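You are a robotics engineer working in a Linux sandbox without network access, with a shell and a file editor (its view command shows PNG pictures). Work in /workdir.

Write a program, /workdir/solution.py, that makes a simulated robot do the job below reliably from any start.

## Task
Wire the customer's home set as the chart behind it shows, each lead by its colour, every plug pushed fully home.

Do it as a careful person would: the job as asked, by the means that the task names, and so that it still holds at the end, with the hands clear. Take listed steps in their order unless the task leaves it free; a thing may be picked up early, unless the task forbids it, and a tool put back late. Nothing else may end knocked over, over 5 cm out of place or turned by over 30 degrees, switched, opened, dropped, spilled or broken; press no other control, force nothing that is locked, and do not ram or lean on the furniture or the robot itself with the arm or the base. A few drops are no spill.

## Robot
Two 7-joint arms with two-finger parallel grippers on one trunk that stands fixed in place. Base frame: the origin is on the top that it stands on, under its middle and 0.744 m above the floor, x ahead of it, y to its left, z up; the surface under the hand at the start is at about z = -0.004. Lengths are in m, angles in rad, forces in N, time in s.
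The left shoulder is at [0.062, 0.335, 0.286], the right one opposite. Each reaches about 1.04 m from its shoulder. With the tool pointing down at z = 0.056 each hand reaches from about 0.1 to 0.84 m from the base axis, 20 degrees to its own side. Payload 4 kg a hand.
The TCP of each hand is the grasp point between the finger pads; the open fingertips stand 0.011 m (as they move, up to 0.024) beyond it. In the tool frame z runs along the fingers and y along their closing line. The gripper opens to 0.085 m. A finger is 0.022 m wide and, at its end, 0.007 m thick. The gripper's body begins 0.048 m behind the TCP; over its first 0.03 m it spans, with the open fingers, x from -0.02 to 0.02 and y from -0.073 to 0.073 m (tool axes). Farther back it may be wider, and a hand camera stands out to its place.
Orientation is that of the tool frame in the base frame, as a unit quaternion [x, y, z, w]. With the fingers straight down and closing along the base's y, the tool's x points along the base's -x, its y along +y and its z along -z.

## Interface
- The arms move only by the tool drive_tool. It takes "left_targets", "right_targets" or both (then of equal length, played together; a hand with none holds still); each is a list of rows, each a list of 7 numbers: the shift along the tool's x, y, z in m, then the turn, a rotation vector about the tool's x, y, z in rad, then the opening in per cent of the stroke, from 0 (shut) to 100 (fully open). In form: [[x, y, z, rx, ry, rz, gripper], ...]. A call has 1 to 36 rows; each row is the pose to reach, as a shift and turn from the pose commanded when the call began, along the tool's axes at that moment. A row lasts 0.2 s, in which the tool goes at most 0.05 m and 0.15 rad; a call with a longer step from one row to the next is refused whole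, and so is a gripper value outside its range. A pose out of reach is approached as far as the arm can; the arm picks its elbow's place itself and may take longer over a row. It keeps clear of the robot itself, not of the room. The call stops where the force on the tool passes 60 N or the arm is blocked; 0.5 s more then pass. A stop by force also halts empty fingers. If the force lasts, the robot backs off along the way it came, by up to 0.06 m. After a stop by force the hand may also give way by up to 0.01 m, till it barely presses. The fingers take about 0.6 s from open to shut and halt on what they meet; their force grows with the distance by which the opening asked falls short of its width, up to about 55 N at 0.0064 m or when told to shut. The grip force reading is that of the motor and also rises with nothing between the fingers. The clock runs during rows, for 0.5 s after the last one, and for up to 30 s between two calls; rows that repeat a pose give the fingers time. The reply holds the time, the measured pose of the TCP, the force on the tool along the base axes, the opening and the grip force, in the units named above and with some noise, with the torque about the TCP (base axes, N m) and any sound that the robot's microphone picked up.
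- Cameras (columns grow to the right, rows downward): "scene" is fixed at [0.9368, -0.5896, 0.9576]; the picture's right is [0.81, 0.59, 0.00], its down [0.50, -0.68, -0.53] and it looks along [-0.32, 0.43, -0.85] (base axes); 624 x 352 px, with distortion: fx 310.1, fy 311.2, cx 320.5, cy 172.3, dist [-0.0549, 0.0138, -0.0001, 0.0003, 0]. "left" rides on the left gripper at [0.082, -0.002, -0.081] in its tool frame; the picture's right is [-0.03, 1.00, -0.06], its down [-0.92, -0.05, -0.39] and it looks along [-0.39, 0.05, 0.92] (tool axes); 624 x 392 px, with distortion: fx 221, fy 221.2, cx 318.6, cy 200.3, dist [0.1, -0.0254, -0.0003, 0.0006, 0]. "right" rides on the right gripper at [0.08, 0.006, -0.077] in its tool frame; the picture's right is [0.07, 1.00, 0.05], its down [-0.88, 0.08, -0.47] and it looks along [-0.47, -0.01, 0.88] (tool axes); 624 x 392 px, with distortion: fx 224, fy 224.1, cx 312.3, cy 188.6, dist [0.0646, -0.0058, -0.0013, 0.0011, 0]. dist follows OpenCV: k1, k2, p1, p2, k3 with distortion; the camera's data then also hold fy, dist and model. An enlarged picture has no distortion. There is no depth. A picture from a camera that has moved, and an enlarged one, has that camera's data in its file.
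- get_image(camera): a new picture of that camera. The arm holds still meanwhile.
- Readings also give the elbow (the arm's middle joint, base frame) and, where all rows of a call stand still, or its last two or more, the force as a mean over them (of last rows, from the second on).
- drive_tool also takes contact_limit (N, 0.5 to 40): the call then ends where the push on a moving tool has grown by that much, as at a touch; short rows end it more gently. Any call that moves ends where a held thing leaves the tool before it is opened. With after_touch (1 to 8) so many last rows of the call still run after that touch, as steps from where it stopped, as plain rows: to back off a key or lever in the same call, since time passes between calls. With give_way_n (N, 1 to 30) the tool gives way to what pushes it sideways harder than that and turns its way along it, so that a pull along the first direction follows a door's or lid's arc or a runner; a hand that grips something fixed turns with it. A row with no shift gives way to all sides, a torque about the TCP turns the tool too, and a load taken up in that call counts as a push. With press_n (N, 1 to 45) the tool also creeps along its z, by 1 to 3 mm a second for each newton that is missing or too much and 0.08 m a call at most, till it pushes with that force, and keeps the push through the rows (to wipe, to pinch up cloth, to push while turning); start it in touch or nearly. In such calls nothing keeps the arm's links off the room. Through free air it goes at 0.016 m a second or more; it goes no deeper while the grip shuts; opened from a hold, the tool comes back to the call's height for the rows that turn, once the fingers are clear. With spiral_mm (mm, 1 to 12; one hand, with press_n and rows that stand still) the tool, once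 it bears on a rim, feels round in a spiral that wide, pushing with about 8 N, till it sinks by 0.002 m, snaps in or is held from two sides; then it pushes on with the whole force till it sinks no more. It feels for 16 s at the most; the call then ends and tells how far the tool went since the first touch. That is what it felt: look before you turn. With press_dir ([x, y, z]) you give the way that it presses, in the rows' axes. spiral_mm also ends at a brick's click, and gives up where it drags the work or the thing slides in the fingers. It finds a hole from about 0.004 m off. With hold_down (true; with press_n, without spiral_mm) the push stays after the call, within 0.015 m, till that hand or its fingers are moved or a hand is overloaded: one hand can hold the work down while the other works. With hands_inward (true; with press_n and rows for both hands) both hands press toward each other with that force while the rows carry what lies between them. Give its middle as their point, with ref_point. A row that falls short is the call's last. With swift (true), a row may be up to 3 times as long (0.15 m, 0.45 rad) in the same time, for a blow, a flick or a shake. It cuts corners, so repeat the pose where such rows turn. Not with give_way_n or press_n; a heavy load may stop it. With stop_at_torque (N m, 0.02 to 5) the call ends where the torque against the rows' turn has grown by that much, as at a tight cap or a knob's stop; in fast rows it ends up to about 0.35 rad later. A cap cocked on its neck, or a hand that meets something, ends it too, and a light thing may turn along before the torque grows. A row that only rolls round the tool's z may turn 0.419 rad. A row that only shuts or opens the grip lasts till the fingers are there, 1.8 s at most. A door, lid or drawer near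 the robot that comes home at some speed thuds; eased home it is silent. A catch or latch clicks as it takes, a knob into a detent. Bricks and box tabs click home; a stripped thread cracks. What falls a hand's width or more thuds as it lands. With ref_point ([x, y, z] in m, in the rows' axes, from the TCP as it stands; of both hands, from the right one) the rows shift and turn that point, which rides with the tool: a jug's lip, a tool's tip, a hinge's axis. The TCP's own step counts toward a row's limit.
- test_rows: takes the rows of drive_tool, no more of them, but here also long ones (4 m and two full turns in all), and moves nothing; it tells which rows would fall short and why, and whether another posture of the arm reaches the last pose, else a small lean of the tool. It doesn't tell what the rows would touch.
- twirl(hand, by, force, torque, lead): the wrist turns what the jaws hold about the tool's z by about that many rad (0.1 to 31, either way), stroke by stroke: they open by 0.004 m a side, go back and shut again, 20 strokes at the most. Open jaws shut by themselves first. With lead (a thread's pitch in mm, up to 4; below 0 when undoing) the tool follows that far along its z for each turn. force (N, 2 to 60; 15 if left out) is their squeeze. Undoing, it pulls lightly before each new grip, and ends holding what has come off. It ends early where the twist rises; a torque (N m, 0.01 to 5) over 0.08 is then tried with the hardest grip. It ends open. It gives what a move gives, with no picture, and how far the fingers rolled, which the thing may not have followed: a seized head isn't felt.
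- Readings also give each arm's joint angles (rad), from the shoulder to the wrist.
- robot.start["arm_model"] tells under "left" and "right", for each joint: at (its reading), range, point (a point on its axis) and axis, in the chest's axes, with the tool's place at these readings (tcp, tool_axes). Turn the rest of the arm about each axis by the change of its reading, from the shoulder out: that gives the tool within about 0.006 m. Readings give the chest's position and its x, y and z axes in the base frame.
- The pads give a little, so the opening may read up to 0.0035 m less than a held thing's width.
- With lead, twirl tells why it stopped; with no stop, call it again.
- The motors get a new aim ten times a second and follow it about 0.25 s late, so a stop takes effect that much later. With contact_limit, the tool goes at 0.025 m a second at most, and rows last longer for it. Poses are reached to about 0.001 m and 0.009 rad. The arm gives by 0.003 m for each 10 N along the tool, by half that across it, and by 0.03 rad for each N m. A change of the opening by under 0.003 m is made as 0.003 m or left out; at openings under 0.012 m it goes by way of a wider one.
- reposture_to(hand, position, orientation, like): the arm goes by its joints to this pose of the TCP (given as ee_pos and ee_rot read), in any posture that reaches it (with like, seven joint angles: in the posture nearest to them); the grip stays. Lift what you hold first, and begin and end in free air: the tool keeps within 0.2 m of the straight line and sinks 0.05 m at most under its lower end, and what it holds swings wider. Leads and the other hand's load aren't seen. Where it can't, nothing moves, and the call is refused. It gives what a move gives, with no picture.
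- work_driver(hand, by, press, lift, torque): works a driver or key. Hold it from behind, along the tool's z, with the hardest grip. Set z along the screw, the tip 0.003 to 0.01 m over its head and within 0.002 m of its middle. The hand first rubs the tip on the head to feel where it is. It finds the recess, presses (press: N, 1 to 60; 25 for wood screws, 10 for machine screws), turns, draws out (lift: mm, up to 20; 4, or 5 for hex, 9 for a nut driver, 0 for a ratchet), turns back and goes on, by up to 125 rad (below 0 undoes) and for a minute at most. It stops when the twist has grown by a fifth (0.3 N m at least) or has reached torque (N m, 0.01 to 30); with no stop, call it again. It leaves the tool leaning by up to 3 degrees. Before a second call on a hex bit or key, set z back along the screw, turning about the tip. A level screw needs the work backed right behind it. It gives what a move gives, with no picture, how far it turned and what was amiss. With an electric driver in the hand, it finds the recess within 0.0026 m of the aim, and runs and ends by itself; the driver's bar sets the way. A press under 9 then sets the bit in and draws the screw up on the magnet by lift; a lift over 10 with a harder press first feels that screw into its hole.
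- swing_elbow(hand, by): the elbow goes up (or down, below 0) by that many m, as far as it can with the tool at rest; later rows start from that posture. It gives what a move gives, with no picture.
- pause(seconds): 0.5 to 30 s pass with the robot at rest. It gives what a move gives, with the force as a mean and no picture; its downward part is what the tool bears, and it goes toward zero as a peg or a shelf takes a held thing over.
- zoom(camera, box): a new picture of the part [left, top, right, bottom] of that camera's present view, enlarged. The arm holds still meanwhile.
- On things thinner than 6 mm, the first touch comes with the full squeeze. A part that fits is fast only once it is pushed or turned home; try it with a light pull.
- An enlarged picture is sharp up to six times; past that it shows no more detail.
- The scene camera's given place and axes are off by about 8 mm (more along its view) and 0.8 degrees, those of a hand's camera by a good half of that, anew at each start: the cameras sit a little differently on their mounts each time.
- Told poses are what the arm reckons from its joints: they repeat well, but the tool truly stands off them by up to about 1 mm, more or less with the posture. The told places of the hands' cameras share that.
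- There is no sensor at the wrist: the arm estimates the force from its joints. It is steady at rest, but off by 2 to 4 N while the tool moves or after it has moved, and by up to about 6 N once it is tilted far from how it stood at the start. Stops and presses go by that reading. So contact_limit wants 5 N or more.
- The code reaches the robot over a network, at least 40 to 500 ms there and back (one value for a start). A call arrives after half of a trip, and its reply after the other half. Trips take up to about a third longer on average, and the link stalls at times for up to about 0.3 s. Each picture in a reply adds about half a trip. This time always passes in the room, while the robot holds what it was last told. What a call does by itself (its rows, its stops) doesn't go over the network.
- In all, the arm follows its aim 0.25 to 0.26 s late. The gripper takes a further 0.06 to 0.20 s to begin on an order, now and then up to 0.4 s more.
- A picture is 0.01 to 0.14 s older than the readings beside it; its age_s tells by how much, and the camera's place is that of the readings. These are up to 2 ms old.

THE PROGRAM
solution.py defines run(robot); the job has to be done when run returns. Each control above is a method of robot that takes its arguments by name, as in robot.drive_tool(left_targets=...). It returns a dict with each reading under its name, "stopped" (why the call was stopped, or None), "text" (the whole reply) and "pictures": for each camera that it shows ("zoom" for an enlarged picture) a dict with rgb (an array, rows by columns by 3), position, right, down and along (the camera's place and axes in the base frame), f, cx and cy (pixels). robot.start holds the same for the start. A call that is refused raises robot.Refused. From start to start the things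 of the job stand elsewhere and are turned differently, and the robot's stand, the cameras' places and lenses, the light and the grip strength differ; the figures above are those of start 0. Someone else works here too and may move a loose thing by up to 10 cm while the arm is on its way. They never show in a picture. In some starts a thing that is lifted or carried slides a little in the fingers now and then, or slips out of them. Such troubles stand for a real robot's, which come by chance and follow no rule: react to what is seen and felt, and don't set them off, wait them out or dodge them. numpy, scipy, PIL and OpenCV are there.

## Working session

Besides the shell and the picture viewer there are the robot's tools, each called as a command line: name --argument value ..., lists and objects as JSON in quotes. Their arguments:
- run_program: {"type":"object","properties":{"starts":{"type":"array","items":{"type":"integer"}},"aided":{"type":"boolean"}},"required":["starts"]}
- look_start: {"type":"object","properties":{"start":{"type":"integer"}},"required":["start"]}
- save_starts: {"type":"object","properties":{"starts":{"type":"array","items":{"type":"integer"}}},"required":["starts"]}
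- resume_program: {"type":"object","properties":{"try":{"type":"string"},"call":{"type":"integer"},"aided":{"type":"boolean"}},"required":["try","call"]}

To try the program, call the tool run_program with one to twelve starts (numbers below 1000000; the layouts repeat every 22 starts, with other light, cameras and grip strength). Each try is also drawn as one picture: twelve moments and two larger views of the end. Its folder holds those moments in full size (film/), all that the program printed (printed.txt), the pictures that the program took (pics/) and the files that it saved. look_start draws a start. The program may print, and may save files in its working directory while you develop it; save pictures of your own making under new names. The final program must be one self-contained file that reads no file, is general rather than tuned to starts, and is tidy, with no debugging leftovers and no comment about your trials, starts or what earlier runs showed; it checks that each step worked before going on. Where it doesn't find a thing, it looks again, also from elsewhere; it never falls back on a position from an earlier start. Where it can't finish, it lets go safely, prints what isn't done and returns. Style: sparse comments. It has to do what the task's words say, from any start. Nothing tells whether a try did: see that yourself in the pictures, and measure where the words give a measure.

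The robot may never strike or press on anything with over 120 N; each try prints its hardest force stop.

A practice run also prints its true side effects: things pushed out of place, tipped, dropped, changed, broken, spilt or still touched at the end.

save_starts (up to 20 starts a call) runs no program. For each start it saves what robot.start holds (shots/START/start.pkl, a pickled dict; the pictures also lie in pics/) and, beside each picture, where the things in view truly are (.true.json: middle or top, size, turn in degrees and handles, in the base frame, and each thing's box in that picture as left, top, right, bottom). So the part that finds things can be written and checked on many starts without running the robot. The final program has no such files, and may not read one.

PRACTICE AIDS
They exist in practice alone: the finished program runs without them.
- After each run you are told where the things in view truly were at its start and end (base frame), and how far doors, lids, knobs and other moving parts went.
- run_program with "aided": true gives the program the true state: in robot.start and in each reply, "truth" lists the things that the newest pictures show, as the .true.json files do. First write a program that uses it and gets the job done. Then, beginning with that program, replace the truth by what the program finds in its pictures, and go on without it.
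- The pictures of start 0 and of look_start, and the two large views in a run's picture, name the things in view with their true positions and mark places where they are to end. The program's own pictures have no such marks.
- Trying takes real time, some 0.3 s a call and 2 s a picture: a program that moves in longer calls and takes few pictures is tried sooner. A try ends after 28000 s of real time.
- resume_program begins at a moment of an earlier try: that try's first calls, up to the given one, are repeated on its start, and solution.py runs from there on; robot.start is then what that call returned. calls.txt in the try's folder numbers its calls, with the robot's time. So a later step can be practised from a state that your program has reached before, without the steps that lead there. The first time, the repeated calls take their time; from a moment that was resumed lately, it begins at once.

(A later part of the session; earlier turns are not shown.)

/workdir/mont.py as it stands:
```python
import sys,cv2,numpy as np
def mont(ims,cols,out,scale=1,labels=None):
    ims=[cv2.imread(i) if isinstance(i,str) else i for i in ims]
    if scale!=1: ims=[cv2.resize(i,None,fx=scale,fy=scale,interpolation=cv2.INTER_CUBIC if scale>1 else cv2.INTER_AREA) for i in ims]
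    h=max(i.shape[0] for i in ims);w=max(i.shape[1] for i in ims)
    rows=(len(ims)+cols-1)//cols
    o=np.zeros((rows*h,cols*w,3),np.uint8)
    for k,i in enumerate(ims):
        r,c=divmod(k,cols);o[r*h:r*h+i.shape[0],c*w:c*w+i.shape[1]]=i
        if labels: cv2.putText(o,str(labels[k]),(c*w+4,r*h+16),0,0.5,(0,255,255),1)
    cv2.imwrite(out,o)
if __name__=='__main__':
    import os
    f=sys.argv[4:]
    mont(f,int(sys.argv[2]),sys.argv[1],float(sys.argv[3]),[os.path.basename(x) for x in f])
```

run_program --starts '[132,133,134,135,136,137,138,139,140,141]'

```text
start 132: the program ran to its end; ended at 1876 s after 954 calls; force stops 0; side effects: none; picture: runs/026_start132/film.png
truly, at the start (base frame, m): green lead middle [0.75, -0.302, -0.002]; green plug middle [0.691, -0.407, 0.002], turned 142.0 degrees; green plug middle [0.666, -0.358, 0.002], turned 149.0 degrees; black lead middle [0.763, -0.53, -0.001]; black plug middle [0.698, -0.473, 0.002], turned 60.0 degrees; black plug middle [0.649, -0.5, 0.001], turned 59.0 degrees; red lead middle [0.736, -0.028, -0.002]; red plug middle [0.627, -0.074, 0.002], turned 93.0 degrees; red plug middle [0.629, -0.005, 0.002], turned 112.0 degrees; yellow lead middle [0.718, 0.171, -0.002]; yellow plug middle [0.666, 0.096, 0.002], turned 134.0 degrees; yellow plug middle [0.614, 0.119, 0.002], turned 82.0 degrees; blue lead middle [0.725, -0.206, -0.002]; blue plug middle [0.618, -0.261, 0.002], turned 108.0 degrees; blue plug middle [0.621, -0.186, 0.002], turned 82.0 degrees; white lead middle [0.671, 0.282, -0.002]
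truly, at the end (base frame, m): green lead middle [0.699, -0.391, 0.011]; green plug middle [0.598, -0.481, 0.027], turned 92.0 degrees; green plug middle [0.592, -0.307, 0.027], turned 92.0 degrees; black lead middle [0.693, -0.334, 0.027]; black plug middle [0.592, -0.268, 0.027], turned 91.0 degrees; black plug middle [0.596, -0.387, 0.027], turned -87.0 degrees; red lead middle [0.695, -0.194, 0.011]; red plug middle [0.589, -0.229, 0.027], turned 92.0 degrees; red plug middle [0.586, -0.15, 0.027], turned 92.0 degrees; yellow lead middle [0.64, 0.019, 0.018]; yellow plug middle [0.577, 0.106, 0.027], turned 91.0 degrees; yellow plug middle [0.584, -0.106, 0.027], turned 93.0 degrees; blue lead middle [0.688, -0.009, 0.009]; blue plug middle [0.583, -0.061, 0.027], turned 92.0 degrees; blue plug middle [0.58, 0.022, 0.027], turned 90.0 degrees; white lead middle [0.682, 0.217, 0.015]

start 133: the program ran to its end; ended at 3125 s after 1663 calls; force stops 0; side effects: none; picture: runs/026_start133/film.png
truly, at the start (base frame, m): green lead middle [0.85, -0.247, -0.004]; green plug middle [0.754, -0.244, 0.0], turned 84.0 degrees; green plug middle [0.733, -0.228, -0.001], turned 92.0 degrees; black lead middle [0.863, -0.333, -0.004]; black plug middle [0.738, -0.409, -0.001], turned 115.0 degrees; black plug middle [0.776, -0.258, -0.001], turned 91.0 degrees; red lead middle [0.818, 0.067, -0.003]; red plug middle [0.72, 0.062, -0.001], turned 78.0 degrees; red plug middle [0.703, 0.089, -0.001], turned 90.0 degrees; yellow lead middle [0.851, 0.174, -0.004]; yellow plug middle [0.793, 0.14, 0.0], turned 39.0 degrees; yellow plug middle [0.713, 0.231, -0.001], turned 70.0 degrees; blue lead middle [0.841, -0.044, -0.004]; blue plug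 middle [0.737, -0.149, -0.001], turned 127.0 degrees; blue plug middle [0.755, -0.036, -0.001], turned 132.0 degrees; white lead middle [0.872, 0.281, -0.005]
truly, at the end (base frame, m): green lead middle [0.772, -0.299, 0.015]; green plug middle [0.698, -0.421, 0.026], turned 98.0 degrees; green plug middle [0.677, -0.249, 0.026], turned 97.0 degrees; black lead middle [0.789, -0.26, 0.01]; black plug middle [0.689, -0.328, 0.026], turned 97.0 degrees; black plug middle [0.674, -0.208, 0.026], turned 97.0 degrees; red lead middle [0.76, -0.094, 0.007]; red plug middle [0.667, -0.167, 0.026], turned 98.0 degrees; red plug middle [0.657, -0.094, 0.026], turned 98.0 degrees; yellow lead middle [0.719, 0.08, 0.014]; yellow plug middle [0.652, -0.047, 0.026], turned 99.0 degrees; yellow plug middle [0.625, 0.161, 0.026], turned 96.0 degrees; blue lead middle [0.732, 0.022, 0.014]; blue plug middle [0.636, 0.079, 0.026], turned -83.0 degrees; blue plug middle [0.646, -0.001, 0.027], turned -83.0 degrees; white lead middle [0.723, 0.274, 0.007]

start 134: the program ran to its end; ended at 2203 s after 987 calls; force stops 0; side effects: none; picture: runs/026_start134/film.png
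truly, at the start (base frame, m): green lead middle [0.86, -0.142, -0.008]; green plug middle [0.805, -0.235, -0.003], turned 98.0 degrees; green plug middle [0.73, -0.162, -0.003], turned 131.0 degrees; black lead middle [0.844, -0.322, -0.007]; black plug middle [0.728, -0.372, -0.004], turned 116.0 degrees; black plug middle [0.747, -0.26, -0.004], turned 78.0 degrees; red lead middle [0.726, -0.036, -0.007]; red plug middle [0.658, -0.011, -0.003], turned 24.0 degrees; red plug middle [0.644, 0.084, -0.003], turned 39.0 degrees; yellow lead middle [0.784, 0.206, -0.007]; yellow plug middle [0.661, 0.143, -0.003], turned 116.0 degrees; yellow plug middle [0.712, 0.197, -0.003], turned 122.0 degrees; blue lead middle [0.708, -0.169, -0.005]; blue plug middle [0.604, -0.172, -0.003], turned 71.0 degrees; blue plug middle [0.605, -0.13, -0.003], turned 56.0 degrees; white lead middle [0.708, 0.379, -0.007]
truly, at the end (base frame, m): green lead middle [0.696, -0.287, 0.006]; green plug middle [0.593, -0.383, 0.023], turned 91.0 degrees; green plug middle [0.591, -0.209, 0.023], turned 90.0 degrees; black lead middle [0.7, -0.23, 0.007]; black plug middle [0.593, -0.289, 0.023], turned 91.0 degrees; black plug middle [0.592, -0.169, 0.023], turned 91.0 degrees; red lead middle [0.695, -0.074, 0.007]; red plug middle [0.589, -0.128, 0.023], turned 91.0 degrees; red plug middle [0.589, -0.053, 0.023], turned 91.0 degrees; yellow lead middle [0.686, 0.104, 0.006]; yellow plug middle [0.588, -0.006, 0.023], turned 91.0 degrees; yellow plug middle [0.585, 0.204, 0.023], turned 90.0 degrees; blue lead middle [0.683, 0.045, 0.007]; blue plug middle [0.588, 0.039, 0.023], turned 90.0 degrees; blue plug middle [0.586, 0.121, 0.024], turned 91.0 degrees; white lead middle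 [0.695, 0.304, 0.006]

start 135: the program ran to its end; ended at 1921 s after 911 calls; force stops 0; side effects: none; picture: runs/026_start135/film.png
truly, at the start (base frame, m): green lead middle [0.776, -0.407, -0.007]; green plug middle [0.657, -0.386, -0.003], turned 74.0 degrees; green plug middle [0.689, -0.358, -0.003], turned 75.0 degrees; black lead middle [0.675, -0.607, -0.007]; black plug middle [0.591, -0.53, -0.003], turned 42.0 degrees; black plug middle [0.643, -0.501, -0.003], turned 15.0 degrees; red lead middle [0.783, -0.065, -0.005]; red plug middle [0.696, -0.116, -0.003], turned 94.0 degrees; red plug middle [0.654, -0.035, -0.003], turned 84.0 degrees; yellow lead middle [0.82, 0.012, -0.007]; yellow plug middle [0.709, 0.035, -0.003], turned 64.0 degrees; yellow plug middle [0.734, 0.086, -0.003], turned 64.0 degrees; blue lead middle [0.741, -0.305, -0.007]; blue plug middle [0.619, -0.239, -0.003], turned 54.0 degrees; blue plug middle [0.731, -0.201, -0.003], turned 50.0 degrees; white lead middle [0.848, 0.209, -0.007]
truly, at the end (base frame, m): green lead middle [0.688, -0.453, 0.006]; green plug middle [0.576, -0.531, 0.023], turned 86.0 degrees; green plug middle [0.591, -0.358, 0.023], turned 85.0 degrees; black lead middle [0.664, -0.351, 0.014]; black plug middle [0.596, -0.318, 0.023], turned 85.0 degrees; black plug middle [0.586, -0.437, 0.023], turned 85.0 degrees; red lead middle [0.709, -0.251, 0.007]; red plug middle [0.598, -0.277, 0.023], turned 85.0 degrees; red plug middle [0.604, -0.202, 0.023], turned 85.0 degrees; yellow lead middle [0.717, -0.059, 0.01]; yellow plug middle [0.608, -0.156, 0.023], turned 85.0 degrees; yellow plug middle [0.625, 0.054, 0.023], turned 85.0 degrees; blue lead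 middle [0.723, -0.086, 0.006]; blue plug middle [0.612, -0.111, 0.023], turned 85.0 degrees; blue plug middle [0.618, -0.028, 0.023], turned 85.0 degrees; white lead middle [0.745, 0.146, 0.006]

start 136: the program ran to its end; ended at 1903 s after 920 calls; force stops 0; side effects: none; picture: runs/026_start136/film.png
truly, at the start (base frame, m): green lead middle [0.845, -0.193, -0.002]; green plug middle [0.767, -0.255, 0.001], turned 104.0 degrees; green plug middle [0.722, -0.194, 0.001], turned 85.0 degrees; black lead middle [0.84, -0.452, -0.002]; black plug middle [0.751, -0.449, 0.001], turned 59.0 degrees; black plug middle [0.723, -0.392, 0.001], turned 72.0 degrees; red lead middle [0.768, 0.032, -0.002]; red plug middle [0.686, 0.028, 0.001], turned 65.0 degrees; red plug middle [0.653, 0.073, 0.001], turned 41.0 degrees; yellow lead middle [0.844, 0.136, -0.002]; yellow plug middle [0.729, 0.115, 0.001], turned 81.0 degrees; yellow plug middle [0.745, 0.204, 0.001], turned 89.0 degrees; blue lead middle [0.828, -0.093, -0.001]; blue plug middle [0.753, -0.135, 0.002], turned 61.0 degrees; blue plug middle [0.696, -0.082, 0.001], turned 104.0 degrees; white lead middle [0.742, 0.36, -0.002]
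truly, at the end (base frame, m): green lead middle [0.736, -0.313, 0.01]; green plug middle [0.641, -0.413, 0.027], turned 95.0 degrees; green plug middle [0.626, -0.239, 0.027], turned 94.0 degrees; black lead middle [0.737, -0.248, 0.011]; black plug middle [0.635, -0.319, 0.027], turned 95.0 degrees; black plug middle [0.624, -0.2, 0.027], turned 95.0 degrees; red lead middle [0.719, -0.136, 0.013]; red plug middle [0.613, -0.083, 0.027], turned -85.0 degrees; red plug middle [0.619, -0.161, 0.027], turned -85.0 degrees; yellow lead middle [0.7, 0.071, 0.013]; yellow plug middle [0.609, -0.038, 0.027], turned 95.0 degrees; yellow plug middle [0.591, 0.172, 0.027], turned 95.0 degrees; blue lead middle [0.71, 0.055, 0.009]; blue plug middle [0.605, 0.006, 0.027], turned 95.0 degrees; blue plug middle [0.598, 0.089, 0.027], turned 95.0 degrees; white lead middle [0.692, 0.275, 0.011]

start 137: the program ran to its end; ended at 1783 s after 876 calls; force stops 0; side effects: none; picture: runs/026_start137/film.png
truly, at the start (base frame, m): green lead middle [0.837, -0.163, -0.007]; green plug middle [0.725, -0.232, -0.003], turned 96.0 degrees; green plug middle [0.734, -0.076, -0.003], turned 74.0 degrees; black lead middle [0.758, -0.475, -0.007]; black plug middle [0.657, -0.447, -0.004], turned 63.0 degrees; black plug middle [0.659, -0.415, -0.004], turned 66.0 degrees; red lead middle [0.765, 0.064, -0.007]; red plug middle [0.647, 0.051, -0.003], turned 87.0 degrees; red plug middle [0.667, 0.081, -0.003], turned 93.0 degrees; yellow lead middle [0.793, 0.19, -0.007]; yellow plug middle [0.726, 0.13, -0.003], turned 91.0 degrees; yellow plug middle [0.651, 0.201, -0.003], turned 93.0 degrees; blue lead middle [0.736, -0.168, -0.007]; blue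 plug middle [0.613, -0.181, -0.003], turned 93.0 degrees; blue plug middle [0.661, -0.076, -0.003], turned 49.0 degrees; white lead middle [0.764, 0.32, -0.007]
truly, at the end (base frame, m): green lead middle [0.688, -0.34, 0.006]; green plug middle [0.584, -0.428, 0.023], turned 91.0 degrees; green plug middle [0.583, -0.254, 0.023], turned 90.0 degrees; black lead middle [0.693, -0.272, 0.006]; black plug middle [0.585, -0.334, 0.023], turned 91.0 degrees; black plug middle [0.584, -0.214, 0.023], turned 90.0 degrees; red lead middle [0.69, -0.134, 0.006]; red plug middle [0.582, -0.174, 0.023], turned 90.0 degrees; red plug middle [0.581, -0.098, 0.023], turned 90.0 degrees; yellow lead middle [0.681, 0.055, 0.009]; yellow plug middle [0.581, -0.052, 0.023], turned 91.0 degrees; yellow plug middle [0.579, 0.159, 0.023], turned 90.0 degrees; blue lead middle [0.687, 0.025, 0.005]; blue plug middle [0.58, -0.007, 0.023], turned 91.0 degrees; blue plug middle [0.58, 0.076, 0.023], turned 90.0 degrees; white lead middle [0.689, 0.256, 0.005]

start 138: the program ran to its end; ended at 1807 s after 827 calls; force stops 0; side effects: none; picture: runs/026_start138/film.png
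truly, at the start (base frame, m): green lead middle [0.816, -0.277, -0.001]; green plug middle [0.706, -0.247, 0.002], turned 68.0 degrees; green plug middle [0.73, -0.217, 0.002], turned 67.0 degrees; black lead middle [0.731, -0.418, -0.001]; black plug middle [0.634, -0.404, 0.002], turned 60.0 degrees; black plug middle [0.633, -0.337, 0.002], turned 60.0 degrees; red lead middle [0.764, -0.013, -0.001]; red plug middle [0.699, 0.0, 0.002], turned 36.0 degrees; red plug middle [0.659, 0.085, 0.002], turned 53.0 degrees; yellow lead middle [0.798, 0.174, 0.0]; yellow plug middle [0.732, 0.113, 0.002], turned 127.0 degrees; yellow plug middle [0.681, 0.127, 0.002], turned 120.0 degrees; blue lead middle [0.723, -0.162, -0.001]; blue plug middle [0.614, -0.205, 0.002], turned 88.0 degrees; blue plug middle [0.616, -0.149, 0.002], turned 88.0 degrees; white lead middle [0.756, 0.247, -0.001]
truly, at the end (base frame, m): green lead middle [0.694, -0.36, 0.012]; green plug middle [0.591, -0.445, 0.028], turned 91.0 degrees; black lead middle [0.699, -0.29, 0.012]; red lead middle [0.777, -0.201, -0.001]; red plug middle [0.663, -0.172, 0.002], turned 53.0 degrees; red plug middle [0.723, -0.094, 0.002], turned 47.0 degrees; yellow lead middle [0.758, 0.006, -0.001]; yellow plug middle [0.644, -0.066, 0.002], turned 116.0 degrees; yellow plug middle [0.677, 0.121, 0.002], turned 52.0 degrees; blue lead middle [0.697, 0.024, 0.011]; blue plug middle [0.589, -0.025, 0.028], turned 90.0 degrees; blue plug middle [0.589, 0.058, 0.028], turned 89.0 degrees; white lead middle [0.698, 0.241, 0.011]; white plug middle [0.591, 0.191, 0.028], turned 90.0 degrees; white plug middle [0.59, 0.289, 0.027], turned 90.0 degrees
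Not done: the red plug is not home in socket 5.
Not done: the red plug is not home in socket 6.
Not done: the yellow plug is not home in socket 7.
Not done: the yellow plug is not home in socket 10.

start 139: the program ran to its end; ended at 2161 s after 1035 calls; force stops 0; side effects: none; picture: runs/026_start139/film.png
truly, at the start (base frame, m): green lead middle [0.807, -0.253, 0.002]; green plug middle [0.703, -0.333, 0.005], turned 116.0 degrees; green plug middle [0.697, -0.209, 0.005], turned 87.0 degrees; black lead middle [0.738, -0.483, 0.002]; black plug middle [0.673, -0.367, 0.005], turned 21.0 degrees; black plug middle [0.766, -0.384, 0.005], turned 12.0 degrees; red lead middle [0.74, 0.032, 0.002]; red plug middle [0.621, -0.009, 0.005], turned 91.0 degrees; red plug middle [0.641, 0.068, 0.005], turned 97.0 degrees; yellow lead middle [0.79, 0.136, 0.002]; yellow plug middle [0.677, 0.176, 0.005], turned 64.0 degrees; yellow plug middle [0.711, 0.195, 0.005], turned 74.0 degrees; blue lead middle [0.758, -0.153, 0.002]; blue plug middle [0.646, -0.165, 0.005], turned 67.0 degrees; blue plug middle [0.662, -0.087, 0.005], turned 54.0 degrees; white lead middle [0.737, 0.445, 0.002]
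truly, at the end (base frame, m): green lead middle [0.677, -0.334, 0.015]; green plug middle [0.564, -0.411, 0.032], turned 84.0 degrees; green plug middle [0.582, -0.239, 0.032], turned 83.0 degrees; black lead middle [0.689, -0.273, 0.015]; black plug middle [0.575, -0.318, 0.032], turned 84.0 degrees; black plug middle [0.588, -0.199, 0.032], turned 83.0 degrees; red lead middle [0.702, -0.135, 0.015]; red plug middle [0.591, -0.159, 0.032], turned 84.0 degrees; red plug middle [0.599, -0.083, 0.032], turned 83.0 degrees; yellow lead middle [0.716, 0.057, 0.018]; yellow plug middle [0.604, -0.037, 0.032], turned 84.0 degrees; yellow plug middle [0.627, 0.172, 0.032], turned 84.0 degrees; blue lead middle [0.722, 0.045, 0.014]; blue plug middle [0.609, 0.008, 0.032], turned 84.0 degrees; blue plug middle [0.618, 0.09, 0.032], turned 84.0 degrees; white lead middle [0.747, 0.259, 0.015]

start 140: the program ran to its end; ended at 2014 s after 862 calls; force stops 0; side effects: none; picture: runs/026_start140/film.png
truly, at the start (base frame, m): green lead middle [0.789, -0.405, -0.002]; green plug middle [0.666, -0.424, 0.002], turned 88.0 degrees; green plug middle [0.698, -0.357, 0.002], turned 64.0 degrees; black lead middle [0.807, -0.491, -0.002]; black plug middle [0.728, -0.514, 0.001], turned 70.0 degrees; black plug middle [0.672, -0.468, 0.001], turned 88.0 degrees; red lead middle [0.738, -0.082, -0.002]; red plug middle [0.63, -0.108, 0.002], turned 83.0 degrees; red plug middle [0.628, -0.028, 0.002], turned 68.0 degrees; yellow lead middle [0.795, 0.059, -0.001]; yellow plug middle [0.713, -0.019, 0.002], turned 120.0 degrees; yellow plug middle [0.685, 0.03, 0.002], turned 120.0 degrees; blue lead middle [0.756, -0.191, -0.002]; blue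 plug middle [0.655, -0.236, 0.002], turned 87.0 degrees; blue plug middle [0.638, -0.154, 0.002], turned 91.0 degrees; white lead middle [0.763, 0.124, -0.001]
truly, at the end (base frame, m): green lead middle [0.73, -0.449, 0.013]; green plug middle [0.627, -0.542, 0.029], turned 92.0 degrees; green plug middle [0.623, -0.369, 0.029], turned 91.0 degrees; black lead middle [0.734, -0.384, 0.011]; black plug middle [0.627, -0.448, 0.029], turned 91.0 degrees; black plug middle [0.624, -0.328, 0.028], turned 91.0 degrees; red lead middle [0.729, -0.245, 0.011]; red plug middle [0.621, -0.287, 0.029], turned 91.0 degrees; red plug middle [0.62, -0.213, 0.029], turned 91.0 degrees; yellow lead middle [0.717, -0.058, 0.011]; yellow plug middle [0.618, -0.166, 0.029], turned 91.0 degrees; yellow plug middle [0.613, 0.044, 0.029], turned 91.0 degrees; blue lead middle [0.725, -0.072, 0.011]; blue plug middle [0.617, -0.119, 0.029], turned 91.0 degrees; blue plug middle [0.615, -0.038, 0.028], turned 91.0 degrees; white lead middle [0.722, 0.148, 0.011]

start 141: the program ran to its end; ended at 1932 s after 853 calls; force stops 0; side effects: none; picture: runs/026_start141/film.png
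truly, at the start (base frame, m): green lead middle [0.79, -0.257, -0.003]; green plug middle [0.706, -0.302, -0.001], turned 104.0 degrees; green plug middle [0.663, -0.271, -0.001], turned 131.0 degrees; black lead middle [0.856, -0.412, -0.005]; black plug middle [0.76, -0.467, -0.002], turned 104.0 degrees; black plug middle [0.736, -0.379, -0.002], turned 96.0 degrees; red lead middle [0.843, -0.102, -0.005]; red plug middle [0.726, -0.088, -0.001], turned 62.0 degrees; red plug middle [0.769, -0.006, -0.001], turned 64.0 degrees; yellow lead middle [0.794, 0.157, -0.005]; yellow plug middle [0.756, 0.049, -0.001], turned 166.0 degrees; yellow plug middle [0.672, 0.13, -0.001], turned 123.0 degrees; blue lead middle [0.817, -0.23, -0.005]; blue plug middle [0.709, -0.199, 0.0], turned 38.0 degrees; blue plug middle [0.733, -0.168, -0.001], turned 79.0 degrees; white lead middle [0.855, 0.282, -0.005]
truly, at the end (base frame, m): green lead middle [0.725, -0.405, 0.009]; green plug middle [0.619, -0.475, 0.026], turned 88.0 degrees; green plug middle [0.625, -0.302, 0.026], turned 88.0 degrees; black lead middle [0.734, -0.329, 0.01]; black plug middle [0.624, -0.381, 0.026], turned 88.0 degrees; black plug middle [0.628, -0.261, 0.026], turned 88.0 degrees; red lead middle [0.737, -0.188, 0.008]; red plug middle [0.627, -0.22, 0.026], turned 88.0 degrees; red plug middle [0.63, -0.146, 0.025], turned 88.0 degrees; yellow lead middle [0.734, -0.001, 0.007]; yellow plug middle [0.631, -0.099, 0.026], turned 88.0 degrees; yellow plug middle [0.638, 0.111, 0.026], turned 88.0 degrees; blue lead middle [0.742, -0.011, 0.008]; blue plug middle [0.632, -0.052, 0.026], turned 88.0 degrees; blue plug middle [0.635, 0.029, 0.026], turned 88.0 degrees; white lead middle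 [0.752, 0.204, 0.009]
```

```bash
cd /workdir && python rv.py -t 026 | cut -c1-250
```

```text
== 026_start132 L0 cpu [253] t [1875.6] blu8:22 bla3:28 gre2:22 bla1:36 red4:28 red5:22 yel6:16 whi11:28 whi10:22 gre0:28 yel9:22 blu7:22 
15 n593 r yellow(22,450|10) s1.0>9 i0.9 z7 st4(62,396|-34) c4.8 t0.37 HAUL50(94,450) w2.0
16 n625 r yellow(27,391|1) s0.9>9!440 i0.8 z7 st3(72,439|1) c4.9 t0.30 HAUL30(78,390) h0.00[-1.2,0.5] w2.5
19 n728 l blue(24,496|-30) s0.7>7 i0.6 z7 st14(96,420|0) c2.5 t0.00 SNAG w14.3 seat1.1[-0.2,-0.3] !! the left arm was stopped: stopped in row 2 (left hand): the 
21 n792 l blue(23,500|-33) s0.7>7 i0.6 z7 SQ c1.1 t0.08 SNAG w14.0 ih0.54[3.9] seat1.1[-0.4,-0.6] !! the left arm was stopped: stopped in row 2 (left hand): the 
23 n869 l blue(22,503|-30) s0.8>7 i0.8 z7 st3(91,451|-36) c4.0 t0.21 HAUL60(89,461) w2.8
25 n927 FINAL min0.74 gap-0.8,0.3
   n 26 {}
== 026_start133 L1 cpu [494] t [3125.0] whi11:22 red5:16 red4:16 gre2:36 yel9:22 gre0:22 bla3:28 bla1:22 yel6:22 blu8:22 blu7:22 
3 n200 l white(138,660|2) s0.9>10!680 i0.9 z6 st20(61,681|0) c1.7 t0.37 TOW319 w20.5
6 n341 miss1 l yellow(110,643|-28) s0.7>9!600 i0.7 z6 st14(64,600|-2) c2.0 t0.21 TOW319 w14.8
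18 n816 r black(64,60|1) s1.0>3 i0.8 z5 st4(106,138|48) c4.2 t0.37 HAUL30(117,57) w2.3
21 n913 l white(53,681|-3) s0.9>10 i1.0 z5 SQ c0.0 t0.08 w20.5 ih0.84[-0.8] P 8.5/12 8.6/18 8.5/9 8.6/14 6.3/9 5.1/14 4.0/21 3.9/27 1.5/29 -0.1/32* -0.1/27* seat1.0[0.4,-0.1]
23 n997 r blue(45,394|-109) s0.5>8!480 i0.5 z8 HAUL100(-14,290) ROLL-0.7 !! the fingers cannot get at it
24 n1023 l yellow(42,518|-21) s0.6>6!480 !! it is not where it seemed to be
28 n1174 r blue(45,394|-110) s0.5>8!480 i0.4 z8 st11(56,470|-161) c7.9 t0.30 ROLL-0.7 w12.5
32 n1321 r blue(71,375|-109) s0.4>7!380 i0.5 z14 st14(50,399|-20) c2.0 t0.20 ROLL-0.6 w14.8
37 n1511 l blue(29,441|-51) s0.8>7!480 i0.8 z6 st3 c1.5 t0.26 touch5.4 !! the fingers met something
41 n1636 FINAL min0.65 gap-0.8,0.4
   n 42 {}
== 026_start134 L2 cpu [336] t [2202.7] whi11:36 gre2:22 bla3:28 blu7:22 yel9:16 red4:28 gre0:22 bla1:22 red5:16 yel6:22 blu8:22 
4 n207 r green(151,225|33) s0.9>2!200 i0.9 z6 st14(64,199|2) c1.7 t0.45 TOW320 w14.4
17 n657 l white(23,640|0) s1.0>10 i1.1 z7 SQ c0.0 t0.08 w20.4 ih1.00[-0.2] P 6.3/10 6.0/16 4.4/20 4.4/28 4.0/27 3.7/27 seat1.1[3.9,-0.1]
18 n688 AGAIN 10 w20.4 P 4.0/9 4.0/15 3.9/21 3.9/26 -0.2/27* -0.2/26* seat1.1[-0.1,0.0]
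26 n959 FINAL min0.80 gap-0.7,0.1
   n 27 {}
== 026_start135 L3 cpu [283] t [1920.8] red4:28 yel9:22 whi10:28 gre2:28 gre0:22 whi11:22 red5:28 blu8:22 blu7:16 yel6:22 bla3:22 bla1:28 
0 n90 l white(86,713|32) s1.0>11!740 i0.9 z7 st20(65,744|3) c1.6 t0.15 TOW319 w19.9
8 n371 r black(75,36|-70) s1.0>3 i0.7 z7 SQ c0.1 t0.10 w11.2 ih0.37[-0.8] P 8.2/15 8.2/18 8.5/10 8.4/15 8.1/9 8.1/16 8.5/9 8.5/15 8.4/8 8.4/14 seat0.1[2.1,-0.5] !! it does not enter the socket
17 n679 r black(39,130|-80) s0.9>1!100 i0.8 z5 st4 c2.1 t0.08 w0.0 !! the fingers closed to 0.0000 m
23 n884 FINAL min0.75 gap-1.0,-0.4
   n 24 {}
== 026_start136 L4 cpu [293] t [1903.3] gre2:22 whi10:22 whi11:22 yel9:22 bla3:22 red4:16 gre0:22 bla1:28 blu7:16 red5:22 yel6:22 blu8:28 
0 n149 l yellow(145,516|-14) s1.0>6!540 i1.0 z6 st14(65,535|-1) c1.7 t0.45 TOW319 w13.9
22 n892 FINAL min0.73 gap-0.8,-0.3
   n 23 {}
== 026_start137 L5 cpu [286] t [1783.4] bla3:22 yel9:22 whi10:36 red5:28 red4:22 gre2:28 blu7:16 yel6:28 blu8:22 gre0:22 bla1:28 
0 n87 r green(156,195|5) s0.9>0!120 i1.0 z6 st14(64,139|0) c1.7 t0.37 TOW319 w14.4
1 n123 r green(63,140|-25) s0.9>0!80 i0.9 z6 st14(65,80|-2) c1.5 t0.08 TOW319 w14.4
7 n315 l white(91,778|17) s1.0>11 i0.8 z7 SQ c0.1 t0.15 w20.0 ih0.60[-0.1] P 6.9/11 6.8/17 6.8/11 6.4/17 6.4/23 0.5/20* 0.5/30* seat0.6[0.2,-0.1]
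22 n849 FINAL min0.51 gap-0.9,0.4
   n 23 {}
== 026_start138 L6 cpu [269] t [1807.2] gre0:22 blu8:22 bla3:36 whi11:28 blu7:22 gre2:46 bla1:28 whi10:28 ND red  5. ND red  6. ND yellow  7. ND yellow  10. 
10 n438 r red(130,320|-47) s0.9>5!320 i1.0 z7 st14(65,318|-4) c1.9 t0.39 TOW319 w14.1
13 n540 l yellow(99,569|-39) s0.9>9 i0.9 z7 SQ c0.1 t0.26 SNAG w13.5 seat0.7[-0.2,-0.2] !! the left arm cannot get there over the partition
20 n802 r red(65,319|2) s0.9>5 i1.0 z7 SQ c0.0 t0.08 SNAG w13.5 !! the right arm cannot get there over the partition
   n 21 {}
== 026_start139 L7 cpu [392] t [2160.6] red4:22 yel9:16 bla3:28 whi11:28 whi10:28 gre2:28 bla1:22 blu7:16 yel6:22 gre0:22 blu8:22 red5:16 
2 n149 r black(115,56|-63) s0.9>1!0 i0.7 z6 st11(65,0|-4) c2.1 t0.37 TOW320 w11.5
12 n465 r black(65,0|-31) s0.9>1!-39 i1.0 z5 st11(64,-38|-15) c1.5 t0.08 TOW319 w11.2
28 n1008 FINAL min0.73 gap-1.0,-0.3
   n 29 {}
== 026_start140 L8 cpu [280] t [2013.4] gre2:28 bla3:22 red4:22 whi11:46 bla1:22 gre0:22 whi10:22 yel9:22 yel6:22 blu7:16 red5:22 
9 n363 l white(48,698|-10) s1.0>11 i1.0 z8 SQ c0.0 t0.08 w20.5 ih0.79[0.4] P 8.0/8 7.6/14 8.0/8 7.6/16 8.0/12 7.4/18 10.2/13 10.1/19 7.9/9 7.5/13 seat0.1[5.9,0.2] !! it does not enter the socket
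18 n692 r blue(34,387|-1) s0.8>8 i0.8 z5 SQ c0.0 t0.08 w14.9 ih0.68[-0.2] P 4.8/6 1.0/9 -0.8/17* -0.8/19* seat0.5[0.2,0.0]
22 n835 FINAL min0.54 gap-1.4,0.4
   n 23 {}
== 026_start141 L9 cpu [265] t [1931.8] gre0:22 whi10:22 whi11:36 yel9:22 blu8:28 blu7:22 yel6:22 red4:22 bla3:36 gre2:28 bla1:22 
1 n124 r red(107,388|-25) s0.9>4!340 i1.0 z6 st14(62,340|-2) c2.0 t0.37 TOW319 w14.4
4 n218 r black(123,103|1) s0.9>3!40 i0.8 z6 st11(79,39|1) c1.9 t0.21 TOW319 w11.5
5 n251 l yellow(46,607|34) s0.9>9!580 i0.9 z6 st14(64,579|3) c1.5 t0.08 TOW319 w14.7
14 n570 r red(44,253|21) s0.9>5 i1.0 z6 SQ c0.0 t0.08 w14.7 ih0.79[-0.1] P 11.8/14 11.4/20 11.7/12 11.7/18 9.8/14 6.3/13 5.7/24 5.1/30 -1.4/27* -1.4/31* seat1.0[-0.1,-0.1]
21 n826 FINAL min0.66 gap-1.1,0.0
   n 22 {}
```

```bash
cd /workdir && wc -l src/*.py && python rv.py 026_start138 | tail -40
```

```text
   117 src/a_base.py
   134 src/b_view.py
   233 src/c_arm.py
    84 src/d_wall.py
   134 src/e_socket.py
   318 src/f_plug.py
   120 src/g_lead.py
   189 src/h_grasp.py
   142 src/i_plan.py
   655 src/j_job.py
  2126 total
== 026_start138 L6 cpu [269] t [1807.2] gre0:22 blu8:22 bla3:36 whi11:28 blu7:22 gre2:46 bla1:28 whi10:28 ND red  5. ND red  6. ND yellow  7. ND yellow  10. 
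1 n122 l red(121,444|-54) s0.9>4!360 i1.0 z6 st14(35,360|-6) c1.9 t0.39 w14.4
2 n156 l red(82,527|-41) s0.9>5!420 i1.0 z6 st14(65,420|-4) c1.6 t0.21 w14.1
5 n264 r green(147,219|-80) s0.7>2!160 i0.8 z9 st14(62,158|-8) c2.1 t0.28 w14.7
6 n294 r blue(44,273|44) s0.9>7!460 i0.9 z7 st14(126,451|86) c1.5 t0.00 w13.5
7 n332 l white(81,587|45) s1.0>10 i0.9 z6 st20(21,639|4) c3.7 t0.37 w19.2
9 n396 r red(36,360|-8) s1.0>4 i1.0 z7 SQ c0.0 t0.08 w13.5 LEANT
10 n438 r red(130,320|-47) s0.9>5!320 i1.0 z7 st14(65,318|-4) c1.9 t0.39 TOW319 w14.1
12 n513 l yellow(155,559|37) s0.9>6!380 i0.9 z7 st14(50,379|1) c1.9 t0.47 w14.1
13 n540 l yellow(99,569|-39) s0.9>9 i0.9 z7 SQ c0.1 t0.26 SNAG w13.5 seat0.7[-0.2,-0.2] !! the left arm cannot get there over the partition
14 n582 r yellow(52,381|29) s0.9>6 i0.9 z7 SQ c0.0 t0.08 touch0.4 w13.5
16 n663 r black(0,49|29) s0.5>1!100 i0.6 z6 st4(63,100|2) c3.9 t0.00 w3.3
19 n766 r yellow(146,378|59) s0.9>6!380 i0.9 z7 st14(66,379|6) c1.9 t0.47 w14.1
20 n802 r red(65,319|2) s0.9>5 i1.0 z7 SQ c0.0 t0.08 SNAG w13.5 !! the right arm cannot get there over the partition
   n 21 {}
```

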